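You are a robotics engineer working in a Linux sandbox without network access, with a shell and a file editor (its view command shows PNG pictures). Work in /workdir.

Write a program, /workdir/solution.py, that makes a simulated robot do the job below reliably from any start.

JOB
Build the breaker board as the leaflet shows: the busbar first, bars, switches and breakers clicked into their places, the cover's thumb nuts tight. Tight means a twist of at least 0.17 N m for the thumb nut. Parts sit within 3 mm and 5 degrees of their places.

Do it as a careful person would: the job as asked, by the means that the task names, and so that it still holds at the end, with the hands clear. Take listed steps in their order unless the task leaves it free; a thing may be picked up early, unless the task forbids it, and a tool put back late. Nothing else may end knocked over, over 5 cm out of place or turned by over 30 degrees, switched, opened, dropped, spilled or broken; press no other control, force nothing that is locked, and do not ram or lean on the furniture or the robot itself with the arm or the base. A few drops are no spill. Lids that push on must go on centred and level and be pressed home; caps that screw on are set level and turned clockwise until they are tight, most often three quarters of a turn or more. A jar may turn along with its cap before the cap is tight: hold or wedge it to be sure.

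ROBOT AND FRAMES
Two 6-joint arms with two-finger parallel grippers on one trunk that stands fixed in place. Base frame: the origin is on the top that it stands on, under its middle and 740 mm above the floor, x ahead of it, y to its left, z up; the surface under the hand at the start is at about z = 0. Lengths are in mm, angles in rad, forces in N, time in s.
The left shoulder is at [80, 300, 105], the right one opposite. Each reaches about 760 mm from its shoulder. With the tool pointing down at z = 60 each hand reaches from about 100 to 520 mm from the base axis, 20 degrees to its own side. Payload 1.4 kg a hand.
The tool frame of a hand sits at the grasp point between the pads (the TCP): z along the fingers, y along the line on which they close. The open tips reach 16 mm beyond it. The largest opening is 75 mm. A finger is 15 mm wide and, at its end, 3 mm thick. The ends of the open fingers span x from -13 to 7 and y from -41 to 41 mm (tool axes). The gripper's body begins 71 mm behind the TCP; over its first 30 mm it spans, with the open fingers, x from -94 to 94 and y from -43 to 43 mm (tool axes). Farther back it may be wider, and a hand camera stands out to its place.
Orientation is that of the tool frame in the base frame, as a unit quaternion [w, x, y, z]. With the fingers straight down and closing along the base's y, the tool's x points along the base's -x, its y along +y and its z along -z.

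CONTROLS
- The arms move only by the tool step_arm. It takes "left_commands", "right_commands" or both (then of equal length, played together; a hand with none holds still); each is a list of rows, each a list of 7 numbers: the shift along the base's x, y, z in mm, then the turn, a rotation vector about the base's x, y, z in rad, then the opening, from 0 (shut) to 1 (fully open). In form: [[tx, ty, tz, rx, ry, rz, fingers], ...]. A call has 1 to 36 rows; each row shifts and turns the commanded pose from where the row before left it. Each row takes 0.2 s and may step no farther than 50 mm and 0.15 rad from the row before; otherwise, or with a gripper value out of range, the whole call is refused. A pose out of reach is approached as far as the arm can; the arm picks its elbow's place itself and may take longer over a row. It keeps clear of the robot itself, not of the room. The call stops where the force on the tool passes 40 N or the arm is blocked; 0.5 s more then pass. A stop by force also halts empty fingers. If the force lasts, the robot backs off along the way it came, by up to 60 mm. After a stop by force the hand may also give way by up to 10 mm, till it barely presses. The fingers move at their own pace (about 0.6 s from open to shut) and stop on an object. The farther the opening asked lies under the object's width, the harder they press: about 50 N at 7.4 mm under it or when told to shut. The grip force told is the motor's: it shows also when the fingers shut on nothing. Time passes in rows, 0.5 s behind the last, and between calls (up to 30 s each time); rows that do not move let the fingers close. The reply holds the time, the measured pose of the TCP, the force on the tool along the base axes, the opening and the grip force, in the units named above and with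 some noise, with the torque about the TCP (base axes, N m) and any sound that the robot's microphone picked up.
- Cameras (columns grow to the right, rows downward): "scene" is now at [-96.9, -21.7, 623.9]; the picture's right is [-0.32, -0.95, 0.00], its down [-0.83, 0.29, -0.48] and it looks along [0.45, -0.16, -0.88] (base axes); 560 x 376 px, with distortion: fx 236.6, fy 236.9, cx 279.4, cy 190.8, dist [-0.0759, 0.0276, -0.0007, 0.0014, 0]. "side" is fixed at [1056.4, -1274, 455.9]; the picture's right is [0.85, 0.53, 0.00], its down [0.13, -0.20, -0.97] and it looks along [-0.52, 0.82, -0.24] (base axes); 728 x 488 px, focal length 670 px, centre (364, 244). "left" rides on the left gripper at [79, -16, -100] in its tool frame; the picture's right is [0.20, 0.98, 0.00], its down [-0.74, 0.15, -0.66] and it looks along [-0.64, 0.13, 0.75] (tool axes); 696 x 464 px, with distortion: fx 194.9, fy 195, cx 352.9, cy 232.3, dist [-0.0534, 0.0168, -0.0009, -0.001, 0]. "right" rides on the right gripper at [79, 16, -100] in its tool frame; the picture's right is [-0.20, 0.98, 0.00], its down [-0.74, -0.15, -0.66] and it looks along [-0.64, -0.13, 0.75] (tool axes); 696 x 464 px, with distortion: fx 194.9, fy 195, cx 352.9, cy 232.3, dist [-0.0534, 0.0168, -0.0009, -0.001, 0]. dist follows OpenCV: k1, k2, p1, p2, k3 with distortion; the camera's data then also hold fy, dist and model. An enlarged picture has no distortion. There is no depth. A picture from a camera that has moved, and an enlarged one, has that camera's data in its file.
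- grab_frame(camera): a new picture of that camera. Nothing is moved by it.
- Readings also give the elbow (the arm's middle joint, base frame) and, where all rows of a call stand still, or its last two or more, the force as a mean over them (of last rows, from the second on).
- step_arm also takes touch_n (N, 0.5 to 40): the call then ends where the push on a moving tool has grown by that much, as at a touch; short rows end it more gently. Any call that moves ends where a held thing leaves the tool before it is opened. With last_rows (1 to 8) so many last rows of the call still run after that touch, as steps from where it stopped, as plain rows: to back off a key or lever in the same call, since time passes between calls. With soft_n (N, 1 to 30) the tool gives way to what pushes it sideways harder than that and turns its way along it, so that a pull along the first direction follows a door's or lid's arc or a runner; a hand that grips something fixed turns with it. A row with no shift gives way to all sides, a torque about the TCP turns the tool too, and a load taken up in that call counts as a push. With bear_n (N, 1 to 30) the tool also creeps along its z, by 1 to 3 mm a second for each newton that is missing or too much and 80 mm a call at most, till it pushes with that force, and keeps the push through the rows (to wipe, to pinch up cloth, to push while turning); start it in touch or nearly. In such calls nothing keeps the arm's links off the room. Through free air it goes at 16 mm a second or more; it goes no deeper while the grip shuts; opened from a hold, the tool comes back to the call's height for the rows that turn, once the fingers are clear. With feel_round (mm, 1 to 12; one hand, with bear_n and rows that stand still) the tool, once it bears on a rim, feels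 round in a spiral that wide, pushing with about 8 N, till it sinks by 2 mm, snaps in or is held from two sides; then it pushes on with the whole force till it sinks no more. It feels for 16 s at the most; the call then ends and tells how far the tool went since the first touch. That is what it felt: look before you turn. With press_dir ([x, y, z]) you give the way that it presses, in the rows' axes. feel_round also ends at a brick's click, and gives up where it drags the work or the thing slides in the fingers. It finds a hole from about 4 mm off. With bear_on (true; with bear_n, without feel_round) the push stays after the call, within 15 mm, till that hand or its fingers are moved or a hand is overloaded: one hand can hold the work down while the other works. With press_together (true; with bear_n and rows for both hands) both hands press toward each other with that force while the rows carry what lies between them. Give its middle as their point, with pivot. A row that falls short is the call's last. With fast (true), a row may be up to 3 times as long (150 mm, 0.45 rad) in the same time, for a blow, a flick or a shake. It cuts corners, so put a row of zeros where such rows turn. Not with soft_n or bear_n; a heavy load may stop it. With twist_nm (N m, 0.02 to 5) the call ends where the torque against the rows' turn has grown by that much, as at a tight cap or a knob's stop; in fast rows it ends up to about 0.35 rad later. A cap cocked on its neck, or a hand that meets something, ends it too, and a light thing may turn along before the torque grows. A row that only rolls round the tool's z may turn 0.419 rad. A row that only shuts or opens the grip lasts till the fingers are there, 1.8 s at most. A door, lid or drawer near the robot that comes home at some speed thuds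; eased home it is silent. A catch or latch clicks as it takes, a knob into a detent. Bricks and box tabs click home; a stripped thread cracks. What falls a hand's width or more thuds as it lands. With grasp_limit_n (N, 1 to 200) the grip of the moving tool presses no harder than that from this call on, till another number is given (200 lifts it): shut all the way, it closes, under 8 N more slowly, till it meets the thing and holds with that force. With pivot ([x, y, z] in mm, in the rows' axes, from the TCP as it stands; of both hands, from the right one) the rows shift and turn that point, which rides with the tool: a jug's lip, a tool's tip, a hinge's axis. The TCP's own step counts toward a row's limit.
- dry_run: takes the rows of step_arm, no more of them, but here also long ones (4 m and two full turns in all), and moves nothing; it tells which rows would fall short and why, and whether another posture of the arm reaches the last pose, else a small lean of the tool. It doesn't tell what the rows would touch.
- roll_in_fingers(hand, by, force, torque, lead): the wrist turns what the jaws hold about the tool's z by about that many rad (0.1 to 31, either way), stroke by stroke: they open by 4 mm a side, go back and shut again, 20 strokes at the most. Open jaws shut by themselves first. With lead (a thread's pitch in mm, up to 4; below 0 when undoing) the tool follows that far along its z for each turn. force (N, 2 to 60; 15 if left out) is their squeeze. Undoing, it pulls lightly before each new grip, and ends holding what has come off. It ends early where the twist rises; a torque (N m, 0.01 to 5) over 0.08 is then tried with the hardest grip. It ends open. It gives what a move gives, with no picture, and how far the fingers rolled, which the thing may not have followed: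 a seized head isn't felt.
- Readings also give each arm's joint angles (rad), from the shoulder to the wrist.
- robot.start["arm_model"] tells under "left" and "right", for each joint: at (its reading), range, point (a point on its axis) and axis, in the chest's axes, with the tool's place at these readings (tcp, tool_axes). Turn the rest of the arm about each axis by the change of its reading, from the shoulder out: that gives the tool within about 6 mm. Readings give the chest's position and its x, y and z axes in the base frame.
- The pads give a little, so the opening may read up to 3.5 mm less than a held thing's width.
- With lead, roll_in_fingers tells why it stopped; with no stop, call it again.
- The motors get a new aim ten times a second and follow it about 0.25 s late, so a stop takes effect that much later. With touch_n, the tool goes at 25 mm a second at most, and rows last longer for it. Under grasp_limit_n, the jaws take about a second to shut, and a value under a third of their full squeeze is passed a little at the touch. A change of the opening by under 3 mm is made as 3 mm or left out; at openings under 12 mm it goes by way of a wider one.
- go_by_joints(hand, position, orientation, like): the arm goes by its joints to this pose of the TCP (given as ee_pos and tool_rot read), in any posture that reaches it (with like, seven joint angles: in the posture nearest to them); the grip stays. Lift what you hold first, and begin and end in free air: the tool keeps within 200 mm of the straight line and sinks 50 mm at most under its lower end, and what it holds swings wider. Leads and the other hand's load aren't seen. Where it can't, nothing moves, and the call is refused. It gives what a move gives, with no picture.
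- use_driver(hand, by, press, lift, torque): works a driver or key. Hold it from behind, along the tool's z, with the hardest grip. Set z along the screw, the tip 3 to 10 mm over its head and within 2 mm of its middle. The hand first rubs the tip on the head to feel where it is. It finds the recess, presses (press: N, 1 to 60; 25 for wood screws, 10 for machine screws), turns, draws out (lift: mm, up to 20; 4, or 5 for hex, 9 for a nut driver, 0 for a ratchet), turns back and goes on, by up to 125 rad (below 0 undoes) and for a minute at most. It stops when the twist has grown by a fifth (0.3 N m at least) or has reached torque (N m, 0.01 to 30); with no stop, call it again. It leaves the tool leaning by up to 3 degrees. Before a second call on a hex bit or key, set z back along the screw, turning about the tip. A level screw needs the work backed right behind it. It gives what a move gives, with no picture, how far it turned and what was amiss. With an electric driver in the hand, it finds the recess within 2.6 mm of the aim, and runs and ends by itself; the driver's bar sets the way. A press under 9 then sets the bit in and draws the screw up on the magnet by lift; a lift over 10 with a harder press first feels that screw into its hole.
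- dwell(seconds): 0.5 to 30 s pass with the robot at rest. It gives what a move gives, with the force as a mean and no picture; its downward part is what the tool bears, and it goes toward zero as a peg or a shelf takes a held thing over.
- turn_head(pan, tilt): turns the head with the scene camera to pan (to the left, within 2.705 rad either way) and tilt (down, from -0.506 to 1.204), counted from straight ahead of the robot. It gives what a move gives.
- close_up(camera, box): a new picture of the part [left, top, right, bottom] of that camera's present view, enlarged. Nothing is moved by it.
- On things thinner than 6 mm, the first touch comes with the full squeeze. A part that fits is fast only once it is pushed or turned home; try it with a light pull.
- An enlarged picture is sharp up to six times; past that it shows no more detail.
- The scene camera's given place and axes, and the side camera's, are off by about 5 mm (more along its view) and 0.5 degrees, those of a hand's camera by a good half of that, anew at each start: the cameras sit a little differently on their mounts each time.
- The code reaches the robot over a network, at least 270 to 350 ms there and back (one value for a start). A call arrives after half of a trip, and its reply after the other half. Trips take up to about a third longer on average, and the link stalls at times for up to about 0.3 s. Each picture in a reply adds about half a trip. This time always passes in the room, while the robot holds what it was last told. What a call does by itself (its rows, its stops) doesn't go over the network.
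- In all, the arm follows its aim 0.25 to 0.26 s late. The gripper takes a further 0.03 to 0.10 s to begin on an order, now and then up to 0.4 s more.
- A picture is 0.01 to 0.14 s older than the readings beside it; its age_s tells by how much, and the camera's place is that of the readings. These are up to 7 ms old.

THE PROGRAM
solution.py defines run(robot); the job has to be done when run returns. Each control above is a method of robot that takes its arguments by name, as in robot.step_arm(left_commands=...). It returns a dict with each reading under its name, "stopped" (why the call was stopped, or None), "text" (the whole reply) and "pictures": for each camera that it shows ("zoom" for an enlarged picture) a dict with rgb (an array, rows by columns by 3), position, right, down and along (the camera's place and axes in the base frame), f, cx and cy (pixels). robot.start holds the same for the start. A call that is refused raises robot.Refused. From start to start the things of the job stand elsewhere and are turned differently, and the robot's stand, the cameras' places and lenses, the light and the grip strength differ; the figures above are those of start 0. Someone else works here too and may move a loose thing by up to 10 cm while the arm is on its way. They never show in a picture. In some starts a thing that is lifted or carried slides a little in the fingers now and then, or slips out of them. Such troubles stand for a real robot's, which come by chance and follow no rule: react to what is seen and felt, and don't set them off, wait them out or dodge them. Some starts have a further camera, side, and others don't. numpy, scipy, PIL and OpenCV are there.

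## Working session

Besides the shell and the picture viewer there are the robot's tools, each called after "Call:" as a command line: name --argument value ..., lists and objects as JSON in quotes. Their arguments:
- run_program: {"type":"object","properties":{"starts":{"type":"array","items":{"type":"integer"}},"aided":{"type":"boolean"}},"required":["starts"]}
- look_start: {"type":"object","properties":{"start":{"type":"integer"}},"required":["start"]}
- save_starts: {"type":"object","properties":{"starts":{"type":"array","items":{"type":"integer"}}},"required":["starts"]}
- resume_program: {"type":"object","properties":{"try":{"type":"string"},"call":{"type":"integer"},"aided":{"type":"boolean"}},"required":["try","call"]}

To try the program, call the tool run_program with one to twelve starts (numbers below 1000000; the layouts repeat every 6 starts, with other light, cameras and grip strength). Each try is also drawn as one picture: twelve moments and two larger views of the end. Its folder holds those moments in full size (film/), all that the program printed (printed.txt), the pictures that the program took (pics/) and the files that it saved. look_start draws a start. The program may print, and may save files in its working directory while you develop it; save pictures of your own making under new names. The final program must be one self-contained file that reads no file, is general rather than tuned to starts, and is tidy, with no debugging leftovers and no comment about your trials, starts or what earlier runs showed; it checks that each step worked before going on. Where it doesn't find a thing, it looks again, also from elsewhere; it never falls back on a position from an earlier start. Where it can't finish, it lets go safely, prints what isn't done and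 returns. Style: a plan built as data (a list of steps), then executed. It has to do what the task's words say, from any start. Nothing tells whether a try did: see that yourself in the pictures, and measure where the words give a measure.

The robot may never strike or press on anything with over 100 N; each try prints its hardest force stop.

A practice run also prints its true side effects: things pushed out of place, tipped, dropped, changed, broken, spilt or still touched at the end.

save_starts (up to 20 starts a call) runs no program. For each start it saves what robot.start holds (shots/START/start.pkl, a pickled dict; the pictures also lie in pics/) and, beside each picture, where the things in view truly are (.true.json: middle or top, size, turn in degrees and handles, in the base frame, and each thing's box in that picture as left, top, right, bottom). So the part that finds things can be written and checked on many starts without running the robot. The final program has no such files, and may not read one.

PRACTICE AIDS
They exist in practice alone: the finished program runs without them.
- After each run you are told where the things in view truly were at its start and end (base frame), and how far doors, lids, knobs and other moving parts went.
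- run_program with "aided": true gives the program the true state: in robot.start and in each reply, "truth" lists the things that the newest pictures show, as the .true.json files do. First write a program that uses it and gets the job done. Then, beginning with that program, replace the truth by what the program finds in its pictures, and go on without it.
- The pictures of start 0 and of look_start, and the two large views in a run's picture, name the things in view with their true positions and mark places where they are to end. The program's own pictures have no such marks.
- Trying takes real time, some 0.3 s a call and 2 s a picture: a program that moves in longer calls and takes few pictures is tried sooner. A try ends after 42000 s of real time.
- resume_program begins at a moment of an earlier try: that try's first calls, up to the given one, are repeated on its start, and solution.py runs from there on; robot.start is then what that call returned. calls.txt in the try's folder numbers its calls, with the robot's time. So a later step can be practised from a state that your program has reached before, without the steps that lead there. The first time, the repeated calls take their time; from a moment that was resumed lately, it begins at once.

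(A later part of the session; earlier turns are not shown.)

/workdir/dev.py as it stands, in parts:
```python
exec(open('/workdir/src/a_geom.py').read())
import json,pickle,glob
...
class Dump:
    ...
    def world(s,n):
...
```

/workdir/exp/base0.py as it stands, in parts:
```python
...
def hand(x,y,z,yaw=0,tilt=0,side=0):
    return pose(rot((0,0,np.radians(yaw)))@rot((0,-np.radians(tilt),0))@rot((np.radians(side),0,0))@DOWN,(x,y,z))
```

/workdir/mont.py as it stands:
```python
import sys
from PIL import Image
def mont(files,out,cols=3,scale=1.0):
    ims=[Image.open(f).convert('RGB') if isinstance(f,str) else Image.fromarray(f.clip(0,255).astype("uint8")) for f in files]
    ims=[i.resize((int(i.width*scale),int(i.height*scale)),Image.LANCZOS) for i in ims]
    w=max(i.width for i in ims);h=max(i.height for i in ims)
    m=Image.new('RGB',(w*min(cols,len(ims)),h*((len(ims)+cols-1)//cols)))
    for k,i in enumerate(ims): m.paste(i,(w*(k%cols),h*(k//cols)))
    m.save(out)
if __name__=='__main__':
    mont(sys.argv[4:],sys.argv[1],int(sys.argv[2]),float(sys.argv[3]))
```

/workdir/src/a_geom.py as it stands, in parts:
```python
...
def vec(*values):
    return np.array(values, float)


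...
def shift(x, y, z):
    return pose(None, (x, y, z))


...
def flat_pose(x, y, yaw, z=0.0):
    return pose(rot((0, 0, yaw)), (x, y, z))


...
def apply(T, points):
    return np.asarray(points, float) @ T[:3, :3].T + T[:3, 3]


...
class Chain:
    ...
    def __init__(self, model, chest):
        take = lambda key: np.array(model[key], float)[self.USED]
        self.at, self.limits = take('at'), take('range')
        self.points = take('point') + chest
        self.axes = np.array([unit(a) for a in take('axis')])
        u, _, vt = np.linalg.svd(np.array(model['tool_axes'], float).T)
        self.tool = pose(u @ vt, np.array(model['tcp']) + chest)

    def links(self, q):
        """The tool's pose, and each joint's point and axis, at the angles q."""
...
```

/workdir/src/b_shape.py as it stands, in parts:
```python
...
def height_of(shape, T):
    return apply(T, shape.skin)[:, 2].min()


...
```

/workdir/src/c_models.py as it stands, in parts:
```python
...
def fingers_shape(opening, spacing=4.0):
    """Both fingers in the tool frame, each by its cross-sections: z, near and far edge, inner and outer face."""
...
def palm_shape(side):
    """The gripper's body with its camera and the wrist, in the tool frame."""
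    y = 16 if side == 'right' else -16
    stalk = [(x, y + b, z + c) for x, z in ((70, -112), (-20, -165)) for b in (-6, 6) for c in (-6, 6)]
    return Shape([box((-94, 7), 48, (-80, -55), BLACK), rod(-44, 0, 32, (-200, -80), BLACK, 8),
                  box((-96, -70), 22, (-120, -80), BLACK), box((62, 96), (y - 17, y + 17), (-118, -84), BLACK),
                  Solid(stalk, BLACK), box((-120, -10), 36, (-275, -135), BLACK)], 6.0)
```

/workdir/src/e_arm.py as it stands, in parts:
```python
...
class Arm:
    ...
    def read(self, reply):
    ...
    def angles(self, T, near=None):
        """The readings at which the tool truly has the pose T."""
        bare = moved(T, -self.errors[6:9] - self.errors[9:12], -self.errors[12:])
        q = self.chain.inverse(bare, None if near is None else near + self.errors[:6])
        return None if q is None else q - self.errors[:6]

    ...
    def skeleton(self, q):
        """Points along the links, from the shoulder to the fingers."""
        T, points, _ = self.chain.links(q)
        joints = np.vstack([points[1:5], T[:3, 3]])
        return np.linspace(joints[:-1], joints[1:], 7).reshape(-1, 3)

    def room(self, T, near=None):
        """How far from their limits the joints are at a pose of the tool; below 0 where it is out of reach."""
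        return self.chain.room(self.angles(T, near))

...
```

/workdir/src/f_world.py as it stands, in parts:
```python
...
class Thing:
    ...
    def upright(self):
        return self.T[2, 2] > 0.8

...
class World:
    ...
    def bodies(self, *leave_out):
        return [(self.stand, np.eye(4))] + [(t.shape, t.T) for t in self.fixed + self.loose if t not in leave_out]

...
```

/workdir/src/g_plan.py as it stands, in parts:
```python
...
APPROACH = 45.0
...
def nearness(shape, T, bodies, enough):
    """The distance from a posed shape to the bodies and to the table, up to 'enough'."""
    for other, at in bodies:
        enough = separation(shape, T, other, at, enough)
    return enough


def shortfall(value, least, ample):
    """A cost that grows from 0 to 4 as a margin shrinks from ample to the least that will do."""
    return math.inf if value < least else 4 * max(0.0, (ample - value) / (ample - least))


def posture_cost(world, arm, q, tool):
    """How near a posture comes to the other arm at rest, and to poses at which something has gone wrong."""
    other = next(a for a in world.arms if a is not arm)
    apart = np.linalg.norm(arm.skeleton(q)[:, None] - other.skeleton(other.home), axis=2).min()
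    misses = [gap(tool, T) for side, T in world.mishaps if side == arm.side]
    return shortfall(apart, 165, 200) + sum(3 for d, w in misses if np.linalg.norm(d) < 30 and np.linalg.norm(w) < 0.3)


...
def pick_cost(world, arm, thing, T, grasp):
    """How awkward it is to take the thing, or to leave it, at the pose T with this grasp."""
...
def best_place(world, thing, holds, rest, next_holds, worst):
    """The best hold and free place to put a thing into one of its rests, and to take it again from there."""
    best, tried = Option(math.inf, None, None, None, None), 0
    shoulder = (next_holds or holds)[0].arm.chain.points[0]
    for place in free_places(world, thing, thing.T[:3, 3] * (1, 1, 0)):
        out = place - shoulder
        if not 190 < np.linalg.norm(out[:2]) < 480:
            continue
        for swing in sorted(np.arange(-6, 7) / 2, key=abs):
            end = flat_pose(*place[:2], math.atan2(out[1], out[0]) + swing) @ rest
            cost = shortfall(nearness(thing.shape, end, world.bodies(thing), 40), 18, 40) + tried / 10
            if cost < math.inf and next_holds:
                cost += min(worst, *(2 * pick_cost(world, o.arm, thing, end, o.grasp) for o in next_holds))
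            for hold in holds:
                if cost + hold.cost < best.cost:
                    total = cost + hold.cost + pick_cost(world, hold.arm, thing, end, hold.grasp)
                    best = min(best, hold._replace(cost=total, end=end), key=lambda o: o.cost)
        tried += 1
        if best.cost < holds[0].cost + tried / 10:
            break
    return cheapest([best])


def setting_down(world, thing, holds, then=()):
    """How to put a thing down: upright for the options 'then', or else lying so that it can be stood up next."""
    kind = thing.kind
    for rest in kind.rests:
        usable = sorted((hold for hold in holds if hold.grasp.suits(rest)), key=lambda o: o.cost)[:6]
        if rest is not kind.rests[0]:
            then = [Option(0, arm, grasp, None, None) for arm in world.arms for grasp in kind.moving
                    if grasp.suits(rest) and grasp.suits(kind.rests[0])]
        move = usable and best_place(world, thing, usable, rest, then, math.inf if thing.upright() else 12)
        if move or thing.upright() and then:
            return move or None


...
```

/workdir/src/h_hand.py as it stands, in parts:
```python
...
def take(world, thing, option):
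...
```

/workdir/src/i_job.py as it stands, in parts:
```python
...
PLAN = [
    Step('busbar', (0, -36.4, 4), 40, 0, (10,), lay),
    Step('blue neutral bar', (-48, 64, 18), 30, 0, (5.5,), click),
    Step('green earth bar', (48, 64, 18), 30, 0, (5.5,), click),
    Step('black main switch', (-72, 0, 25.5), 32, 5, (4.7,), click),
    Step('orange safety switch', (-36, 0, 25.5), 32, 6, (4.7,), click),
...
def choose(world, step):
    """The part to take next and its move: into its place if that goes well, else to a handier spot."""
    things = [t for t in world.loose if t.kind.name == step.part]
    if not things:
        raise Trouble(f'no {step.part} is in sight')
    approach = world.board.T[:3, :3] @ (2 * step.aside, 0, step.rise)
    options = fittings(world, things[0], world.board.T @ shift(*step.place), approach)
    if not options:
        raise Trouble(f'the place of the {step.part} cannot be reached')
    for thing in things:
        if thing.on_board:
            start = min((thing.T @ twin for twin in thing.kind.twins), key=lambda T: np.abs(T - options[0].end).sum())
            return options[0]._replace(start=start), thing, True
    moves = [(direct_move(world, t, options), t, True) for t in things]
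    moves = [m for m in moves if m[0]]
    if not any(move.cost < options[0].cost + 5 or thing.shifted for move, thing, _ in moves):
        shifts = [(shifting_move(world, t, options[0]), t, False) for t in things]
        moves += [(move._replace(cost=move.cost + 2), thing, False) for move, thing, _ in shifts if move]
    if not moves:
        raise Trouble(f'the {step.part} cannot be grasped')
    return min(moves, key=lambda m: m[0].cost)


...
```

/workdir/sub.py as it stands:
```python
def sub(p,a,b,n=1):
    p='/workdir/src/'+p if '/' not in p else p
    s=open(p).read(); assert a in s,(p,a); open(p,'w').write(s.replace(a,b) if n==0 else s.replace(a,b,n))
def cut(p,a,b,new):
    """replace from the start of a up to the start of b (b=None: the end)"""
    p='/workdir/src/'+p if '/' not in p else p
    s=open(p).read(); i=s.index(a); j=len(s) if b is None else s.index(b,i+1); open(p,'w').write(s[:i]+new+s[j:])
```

```bash
cd /workdir && ./lg 036 49 658 705 'find' | head -24;  ./lg 035 57 200 262 'find|match' | head -20; cat show.py
```

```text
[659] truth comb busbar [349.0, -218.0, 14.0] -45.0 {'tilt': 0, 'foot_top_z': [4.0, 24.0]} 
[659] truth breaker board cover [636.0, -340.0, 41.0] -42.0 {'tilt': 0, 'foot_top_z': [0.0, 82.0]} 
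[659] truth blue neutral bar [386.0, -112.0, 28.0] -45.0 {'tilt': 0, 'foot_top_z': [18.0, 37.0]} 
[659] truth green earth bar [454.0, -180.0, 28.0] -45.0 {'tilt': 0, 'foot_top_z': [18.0, 37.0]} 
[659] truth black main switch [324.0, -140.0, 62.0] -45.0 {'tilt': 0, 'foot_top_z': [25.0, 100.0]} 
[659] truth orange safety switch [349.0, -165.0, 62.0] -45.0 {'tilt': 0, 'foot_top_z': [25.0, 100.0]} 
[659] truth red breaker [368.0, -185.0, 62.0] -45.0 {'tilt': 0, 'foot_top_z': [25.0, 100.0]} 
[659] truth yellow breaker [381.0, -197.0, 62.0] -45.0 {'tilt': 0, 'foot_top_z': [25.0, 100.0]} 
[659] truth yellow breaker [394.0, -210.0, 62.0] -45.0 {'tilt': 0, 'foot_top_z': [25.0, 100.0]} 
[659] truth blue breaker [419.0, -235.0, 62.0] -45.0 {'tilt': 0, 'foot_top_z': [25.0, 100.0]} 
[659] truth blue breaker [407.0, -223.0, 62.0] -45.0 {'tilt': 0, 'foot_top_z': [25.0, 100.0]} 
[659] truth green breaker [192.0, 171.0, 9.0] 171.0 {'tilt': 90, 'foot_top_z': [0.0, 17.0]} 
[659] truth thumb nut [266.0, -270.0, 9.0] -37.0 {'tilt': 0, 'foot_top_z': [0.0, 18.0]} 
[659] truth thumb nut [320.0, -323.0, 9.0] -39.0 {'tilt': 0, 'foot_top_z': [0.0, 18.0]} 
[659] truth torch [262.0, 375.0, 22.0] -25.0 {'tilt': 0, 'foot_top_z': [0.0, 44.0]} 
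[659] truth leaflet [648.0, -26.0, 133.0] -46.0 {'tilt': 0, 'foot_top_z': [0.0, 265.0]} 
[660] travel right [228. -588. 121.] height 0 spare 0.0 margins [3. 22.] 
[673] STEP 10 green breaker t=1013 
[673] MOVE green breaker [232.6 164.9] left cost 14.3 tip [-2. 0. 57.] tilt 53 lean 0 w 45 [220. 40.] 
[673] travel left [141. 184. 55.] height 0 spare 0.0 margins [22. 12.] 
[676] match green breaker [(0.73, 603)] [-0.9 -0.3 -2. 0.2 -0.4 -0.1] 
[681] match green breaker [(0.68, 552)] [0. 0.4 0.3 0.2 -0. 0.1] 
[682] at grasp [2.2 -1.6 -7.3 0.2 0.8 -0.2] [-2.5 -0.5 2.4] 
[682] TROUBLE the fingers do not get round the green breaker 
[207] STEP 3 black main switch t=306 
[207] MOVE black main switch [340. 165.1] left cost 11.1 tip [-2. 0. 55.] tilt 58 lean 0 w 45 [310. -350.] 
[207] travel left [333. 252. 67.] height 0 spare 0.0 margins [22. 20.] 
[215] at grasp [-0.6 -0.7 -0.3 -0.3 0.2 -0.2] [0.8 0.5 0.6] 
[216] truth black main switch [340.0, 197.0, 18.0] 160.0 {'tilt': 90, 'foot_top_z': [0.0, 36.0]} 
[217] truth black main switch [339.0, 196.0, 42.0] -171.0 {'tilt': 90, 'foot_top_z': [24.0, 60.0]} 
[219] in hand [-0.9 -0.2 -0.7 -0.2 -0.4 -0.6] 44.6 
[219] travel left [307. -338. 86.] height 200 spare 1 margins [22. 22.] 
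[220] truth black main switch [320.0, -332.0, 152.0] 107.0 {'tilt': 4, 'foot_top_z': [112.0, 192.0]} 
[221] truth black main switch [302.0, -347.0, 130.0] 103.0 {'tilt': 3, 'foot_top_z': [92.0, 169.0]} 
[221] travel left [307. -338. 86.] height 0 spare 0.0 margins [22. 22.] 
[222] truth black main switch [306.0, -348.0, 38.0] 104.0 {'tilt': 2, 'foot_top_z': [0.0, 77.0]} 
[225] truth black main switch [306.0, -350.0, 38.0] 104.0 {'tilt': 1, 'foot_top_z': [0.0, 76.0]} 
[226] truth black main switch [306.0, -353.0, 38.0] 103.0 {'tilt': 1, 'foot_top_z': [0.0, 76.0]} 
[227] truth black main switch [307.0, -356.0, 38.0] 103.0 {'tilt': 2, 'foot_top_z': [0.0, 77.0]} 
[228] truth black main switch [307.0, -356.0, 39.0] 103.0 {'tilt': 2, 'foot_top_z': [0.0, 77.0]} 
[229] truth black main switch [307.0, -357.0, 39.0] 103.0 {'tilt': 2, 'foot_top_z': [0.0, 77.0]} 
[230] truth black main switch [308.0, -359.0, 39.0] 103.0 {'tilt': 3, 'foot_top_z': [0.0, 78.0]} 
[230] put down [-9.8 -0.6 6.6 -0.7 2.7 -0.1] [-0.2 1.1 2. ] 
[232] truth black main switch [308.0, -360.0, 37.0] 103.0 {'tilt': 0, 'foot_top_z': [0.0, 75.0]} 
exec(open('/workdir/dev.py').read())
import sys
# show.py run cols k n[:i,j] ...
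D=Dump(sys.argv[1]); ims=[]
for a in sys.argv[4:]:
    n,_,w=a.partition(':'); ims+=D.overlay(int(n),[int(x) for x in w.split(',')] if w else None,float(sys.argv[3]))
mont(ims,'/workdir/pics/t.png',int(sys.argv[2]))
```

```bash
cd /workdir && cat >> dev.py <<'EOF'
def calls(run,a,b,side):
    D=Dump(run)
    for n,name,k,r in D.calls:
        if a<=n<=b and name=='step_arm' and side+'_commands' in k:
            rows=np.array(k[side+'_commands']); odd=[l[:200] for l in r['text'].split('\n') if not l.startswith(('t:','left_','right_','chest','head','right joints','left joints','truth'))]
            print(n,len(rows),rows[:,:3].sum(0).round(0),np.array(r[side+'_ee_pos']).round(0),np.array(r[side+'_joint angles'])[[0,1,3,4,5,6]],np.array(r[side+'_wrist_force']).round(0),r[side+'_width'],*odd)
EOF
python3 -c "
exec(open('dev.py').read()); calls('036',674,683,'left'); calls('035',220,224,'left')"
```

```text
674 29 [-253.  -42.  -63.] [135. 179.  63.] [ 1.47 -0.83  2.61  1.08  2.19  1.23] [ 1. -0.  0.] 60.4
677 3 [  7.  -1. -25.] [145. 176.  40.] [ 1.37 -0.76  2.67  0.93  2.15  1.09] [-2. -1.  2.] 60.4
678 2 [ 1. -5. 11.] [146. 172.  48.] [ 1.37 -0.82  2.67  0.93  2.15  1.09] [-0. -1.  0.] 60.4
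679 2 [-0.  3. -7.] [146. 176.  41.] [ 1.36 -0.77  2.67  0.93  2.15  1.09] [-1. -1.  1.] 60.4
682 6 [ 17.  -3. -24.] [157. 171.  27.] [ 1.25 -0.77  2.74  0.78  2.09  0.98] [-2. -0.  2.] 60.4 left hand out of reach, approached as far as the arm can: row 5 (row 5: the arm would meet the robot's body; short by 6.0 mm and 0.0 rad)
683 3 [0. 0. 0.] [157. 171.  26.] [ 1.25 -0.76  2.74  0.78  2.09  0.98] [-1. -0.  3.] 67.4
220 36 [ -20. -559.  145.] [ 309. -330.  214.] [ 1.16  0.96  0.49  0.51  1.41 -0.04] [-2.  4. -3.] 44.6
221 10 [-23. -19. -97.] [ 289. -348.  188.] [ 1.2   1.06  0.38  0.54  1.42 -0.1 ] [-2.  4. -3.] 44.6 left hand out of reach, approached as far as the arm can: row 2 (row 2: the arm is stretched; short by 8.0 mm and 0.035 rad)
222 9 [  4.  -3. -69.] [ 292. -351.   96.] [ 1.2   1.04  0.74  0.27  1.44 -0.11] [ 2. -6. -0.] 44.6
```

```bash
cd /workdir && grep MOVE runs/036*/log.txt | cut -c1-130; cat > /tmp/a5.py <<'EOF'
exec(open('/workdir/dev.py').read())
def info(w,a,q):
    T,P,_=a.chain.links(q); S=a.skeleton(q).reshape(7,4,3); up=S[:,0]; hand=S[:,2:].reshape(-1,3)
    pal=apply(T,palm_shape(a.side).skin)
    return np.array([nearness(palm_shape(a.side),T,[(w.stand,np.eye(4))],150),np.linalg.norm(pal[:,None]-up,axis=2).min(),np.linalg.norm(hand[:,None]-up,axis=2).min(),q[2]])
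D=Dump('036')
for n,name,k,r in D.calls:
    if 'robot\'s body' in r.get('text',''):
        w=D.world(n); a=w.arms['left_commands' in k]; print(n,info(w,a,a.q))
R=[]
for run in sorted(glob.glob('/workdir/runs/029*')):
    D=Dump(run.split('/')[-1]); w=D.world(50)
    for n in list(D.states)[::7]:
        for a,s in zip(w.arms,D.states[n]['arms']):
            if s['q'][2]>2.0: R.append(info(w,a,s['q']))
R=np.array(R); print(len(R),R.min(0),R.max(0))
EOF
python3 /tmp/a5.py
```

```text
[673] MOVE green breaker [232.6 164.9] left cost 14.3 tip [-2.  0. 57.] tilt 53 lean 0 w 45 [220.  40.]
[696] MOVE green breaker [232.6 164.9] left cost 17.3 tip [-2.  0. 57.] tilt 53 lean 0 w 45 [220.  40.]
[718] MOVE green breaker [232.6 164.9] left cost 20.3 tip [-2.  0. 57.] tilt 53 lean 0 w 45 [220.  40.]
[742] MOVE green breaker [232.6 164.9] left cost 23.3 tip [-2.  0. 57.] tilt 53 lean 0 w 45 [220.  40.]
[764] MOVE green breaker [232.6 164.9] left cost 26.3 tip [-2.  0. 57.] tilt 53 lean 0 w 45 [220.  40.]
[787] MOVE green breaker [232.6 164.9] left cost 29.3 tip [-2.  0. 57.] tilt 53 lean 0 w 45 [220.  40.]
682 [ 17.21  69.63 134.21   2.74]
704 [ 18.27  70.02 134.55   2.74]
728 [ 18.41  69.96 134.78   2.74]
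750 [ 17.68  69.99 133.76   2.73]
773 [ 17.71  69.83 133.81   2.73]
798 [ 16.66  68.12 132.14   2.74]
164 [ 19.92  76.14 133.14   2.  ] [150.   205.42 247.34   2.52]
```

```bash
cd /workdir && cat > /tmp/e5.py <<'EOF'
from sub import *
f='src/a_geom.py'
sub(f,"""        self.points = take('point') + chest
""","""        self.limits[2, 1] -= 0.4                    # folded any farther, the arm meets its own foot
        self.points = take('point') + chest
""")
f='src/g_plan.py'
sub(f,"""    return shortfall(apart, 165, 200) + sum(3 for d, w in misses if np.linalg.norm(d) < 30 and np.linalg.norm(w) < 0.3)
""","""    failures = sum(np.linalg.norm(d) < 30 and np.linalg.norm(w) < 0.3 for d, w in misses)
    return shortfall(apart, 165, 200) + (3 * failures if failures < 2 else math.inf)
""")
sub(f,"""            cost = shortfall(nearness(thing.shape, end, world.bodies(thing), 40), 18, 40) + tried / 10
""","""            cost = shortfall(nearness(thing.shape, end, world.bodies(thing), 40), 18, 40) + tried / 10
            cost += np.linalg.norm(place - thing.T[:3, 3]) / 150
""")
sub(f,"math.inf if thing.upright() else 12)","math.inf if thing.upright() else 6)")
f='src/i_job.py'
sub(f,"""    if not moves:
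""","""    if not moves:
        world.mishaps.clear()
""")
EOF
python3 /tmp/e5.py; cat > /tmp/a6.py <<'EOF'
exec(open('/workdir/dev.py').read())
import time,sys
def log(*a): pass
# random lying modules among the other parts: can the planner get them in?
rng=np.random.default_rng(int(sys.argv[1])); D=[Dump(r) for r in ('030_start48','030_start49','030_start56','030_start51','030_start52','030_start59')]
for it in range(int(sys.argv[2])):
    d=D[it%6]; k=rng.integers(3,11); st=PLAN[k]
    n=min(n for n,s in d.states.items() if len(s['rest']['built'])==k); w=d.world(n)
    t=[t for t in w.loose if t.kind.name==st.part][0]; p0=t.T[:3,3]
    while True:
        rest=t.kind.rests[rng.choice([1,2,1,2,1,2,3,4])]; T=flat_pose(*(p0[:2]+rng.normal(0,50,2)),rng.uniform(0,7))@rest
        if nearness(t.shape,T,w.bodies(t),5)>1: break
    t.T=T; w.loose=[u for u in w.loose if u is t or u.kind is not t.kind]; s=f'{it%6} {st.part[:6]} {T[:2,3].round()} up{T[2,:3].round().astype(int)}'; t0=time.time()
    for i in range(6):
        try: m,t,direct=choose(w,st)
        except Trouble as e: s+=' FAIL'; break
        s+=f' | {m.arm.side[0]}{m.cost:.0f}'+('' if direct else f" {'U' if m.end[2,2]>.9 else 'L'}{np.linalg.norm(m.end[:2,3]-t.T[:2,3]):.0f}")
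        if direct: break
        t.T=m.end; t.shifted=True
    print(s,f'{time.time()-t0:.0f}s',flush=True)
EOF
(python3 /tmp/a6.py 1 18 > /tmp/o1 &  python3 /tmp/a6.py 2 18 > /tmp/o2; wait); cat /tmp/o1 /tmp/o2
```

```text
0 yellow [130.  52.] up[-1  0  0] | l15 U35 | r1 1s
1 orange [ 192. -194.] up[-1  0  0] | r18 L197 | r9 U65 | r0 6s
2 blue b [192.   1.] up[-1  0  0] | r12 U102 | r0 3s
3 blue b [150. 102.] up[-1  0  0] | r17 U160 | r3 3s
4 green  [193. 130.] up[1 0 0] | r15 U3 | l4 U67 | r3 5s
5 black  [359. 207.] up[0 1 0] FAIL 0s
0 blue b [ 66. -99.] up[ 0 -1  0] | r13 U36 | r2 0s
1 blue b [253.  42.] up[1 0 0] | r12 L33 | l9 U20 | r0 1s
2 blue b [186. 157.] up[1 0 0] | l14 U122 | r0 1s
3 yellow [382.  98.] up[0 1 0] | r24 U305 | r2 2s
4 blue b [  88. -147.] up[-1  0  0] | l11 U108 | r2 2s
5 yellow [ 69. 107.] up[0 1 0] FAIL 0s
0 orange [ 266. -272.] up[0 1 0] FAIL 0s
1 yellow [ 54. 162.] up[-1  0  0] | l22 L41 | l14 U186 | r0 7s
2 yellow [416.  -3.] up[0 1 0] | r15 U137 | r0 1s
3 blue b [ 47. 101.] up[0 1 0] FAIL 0s
4 red br [122.  -5.] up[1 0 0] | r28 L174 | l17 U37 | r1 14s
5 green  [197.  92.] up[1 0 0] | l9 U24 | r3 0s
0 blue b [165. 158.] up[-1  0  0] | l11 U91 | r2 1s
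1 red br [  64. -115.] up[-1  0  0] | l19 L232 | l14 U20 | l2 U30 | r0 11s
2 yellow [ 14. 103.] up[-1  0  0] FAIL 0s
3 blue b [243.  16.] up[ 0 -1  0] | r21 U148 | r3 3s
4 green  [202. 178.] up[-1  0  0] | r11 U110 | r3 2s
5 red br [101.  -3.] up[1 0 0] | l21 L200 | l13 U237 | r2 8s
0 blue b [193. 147.] up[-1  0  0] FAIL 0s
1 blue b [269. -18.] up[-1  0  0] | r16 U122 | r0 3s
2 blue b [249. 112.] up[-1  0  0] | l10 U78 | r0 1s
3 blue b [146. 103.] up[1 0 0] | l18 L141 | l8 U13 | r3 6s
4 orange [ 172. -158.] up[-1  0  0] | l15 L12 | l13 U231 | r0 11s
5 yellow [50. 89.] up[-1  0  0] | l14 U205 | r2 3s
0 red br [186. -68.] up[0 1 0] FAIL 0s
1 yellow [113. 107.] up[1 0 0] FAIL 0s
2 orange [ 171. -181.] up[ 0 -1  0] FAIL 0s
3 yellow [467.  62.] up[0 1 0] | r25 U352 | r2 2s
4 yellow [107.  40.] up[1 0 0] | l20 L150 | l8 U23 | r2 8s
5 yellow [ 20. 128.] up[-1  0  0] | l14 U251 | r2 3s
```

```bash
cd /workdir && cat > /tmp/a1.py <<'EOF'
exec(open('/workdir/dev.py').read())
np.set_printoptions(precision=2)
D=Dump('030_start53'); w=D.world(89); name='blue neutral bar'
t=[t for t in w.loose if t.kind.name==name][0]; a=w.arms[0]; g=[u for u in w.loose if 'green e' in u.kind.name][0]
t.T=flat_pose(*(g.T[:2,3]+vec(526-596,-420+449)),np.radians(-45))
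print(t.T[:3,3],g.T[:3,3])
rows=[]
for g in t.kind.moving:
    for tw in t.kind.twins:
        tool=t.T@tw@g.T; q=a.angles(tool); r=a.chain.room(q)
        if r>0.02:
            back=tool@shift(0,0,-APPROACH); oth=w.bodies(t)
            rows.append((r,a.room(back,q),nearness(fingers_shape(round(g.width+16)),tool,oth,30),nearness(palm_shape('right'),tool,oth+[(t.shape,t.T)],min(30,height_of(palm_shape('right'),tool))),*apply(g.T,(0,0,16)),np.degrees(np.arccos(-g.T[2,2])),np.degrees(g.lean),pick_cost(w,a,t,t.T@tw,g)))
print(np.array(sorted(rows,reverse=True)[:6]))
EOF
python3 /tmp/a1.py; grep "find blue n\|find green e" runs/030_start53/log.txt | cut -c1-140 | head -4
```

```text
[ 525.37 -429.32    0.  ] [ 595.37 -458.32    0.  ]
[[  1.02   0.97   9.72  15.08  22.     0.     5.    42.     0.     1.41]
 [  1.02   0.97  26.91  30.    -3.     0.     7.    32.1   12.     0.  ]
 [  1.01   0.97  27.35  30.    -3.     0.     7.    32.11  22.     0.  ]
 [  0.99   0.94  23.07  16.65  -3.     0.     5.    36.     0.     0.96]
 [  0.95   0.93  26.27   7.38 -26.     0.     5.    36.     0.     3.61]
 [  0.95   0.84  30.    30.   -26.     0.     7.    28.14  22.     0.  ]]
[16] find blue neutral bar [(0.28, [501.0, -361.0], 134), (0.28, [826.0, -365.0], 132), (0.13, [669.0, -369.0], 132)]
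[16] find green earth bar [(0.41, [595.0, -458.0], 131), (0.28, [825.0, -364.0], 132), (0.17, [702.0, -405.0], 132)]
[104] find blue neutral bar [(0.3, [830.0, -370.0], 132), (0.24, [525.0, -428.0], 134), (0.14, [663.0, -362.0], 132)]
[104] find green earth bar [(0.49, [829.0, -368.0], 133), (0.4, [595.0, -458.0], 131), (0.17, [709.0, -412.0], 133)]
```

```bash
cd /workdir && ls && wc -l src/* && cat mk
```

```text
__pycache__
bench.py
board.pkl
board2.pkl
board3.pkl
cal.pkl
dev.py
dump.py
exp
found12.pkl
found13.pkl
found14.pkl
found15.pkl
found16.pkl
found17.pkl
fr.npy
fr.py
fr2.py
kin_test.py
lg
mk
models_dev.py
mont.py
o1.txt
o2.txt
orbit.pkl
pics
runs
shots
show.py
solution.py
src
src_bak1
src_bak2
src_bak3
src_old
start0
stats.py
sub.py
t.py
t2.py
t3.py
test_find.py
test_plan.py
  133 src/a_geom.py
  148 src/b_shape.py
  111 src/c_models.py
  117 src/cc_kinds.py
  252 src/d_view.py
  113 src/dd_find.py
  278 src/e_arm.py
  206 src/f_world.py
  218 src/g_plan.py
  280 src/h_hand.py
  141 src/i_job.py
 1997 total
#!/bin/bash
# ./mk [extra files]: dev build.  ./mk final: tidy build
cd /workdir; S="src/a_geom.py src/b_shape.py src/c_models.py src/cc_kinds.py src/d_view.py src/dd_find.py src/e_arm.py src/f_world.py src/g_plan.py src/h_hand.py src/i_job.py"
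if [ "$1" = final ]; then cat $S | grep -v '#DBG' > solution.py; else cat $S exp/harness.py "$@" > solution.py; fi
python3 -m py_compile solution.py
```

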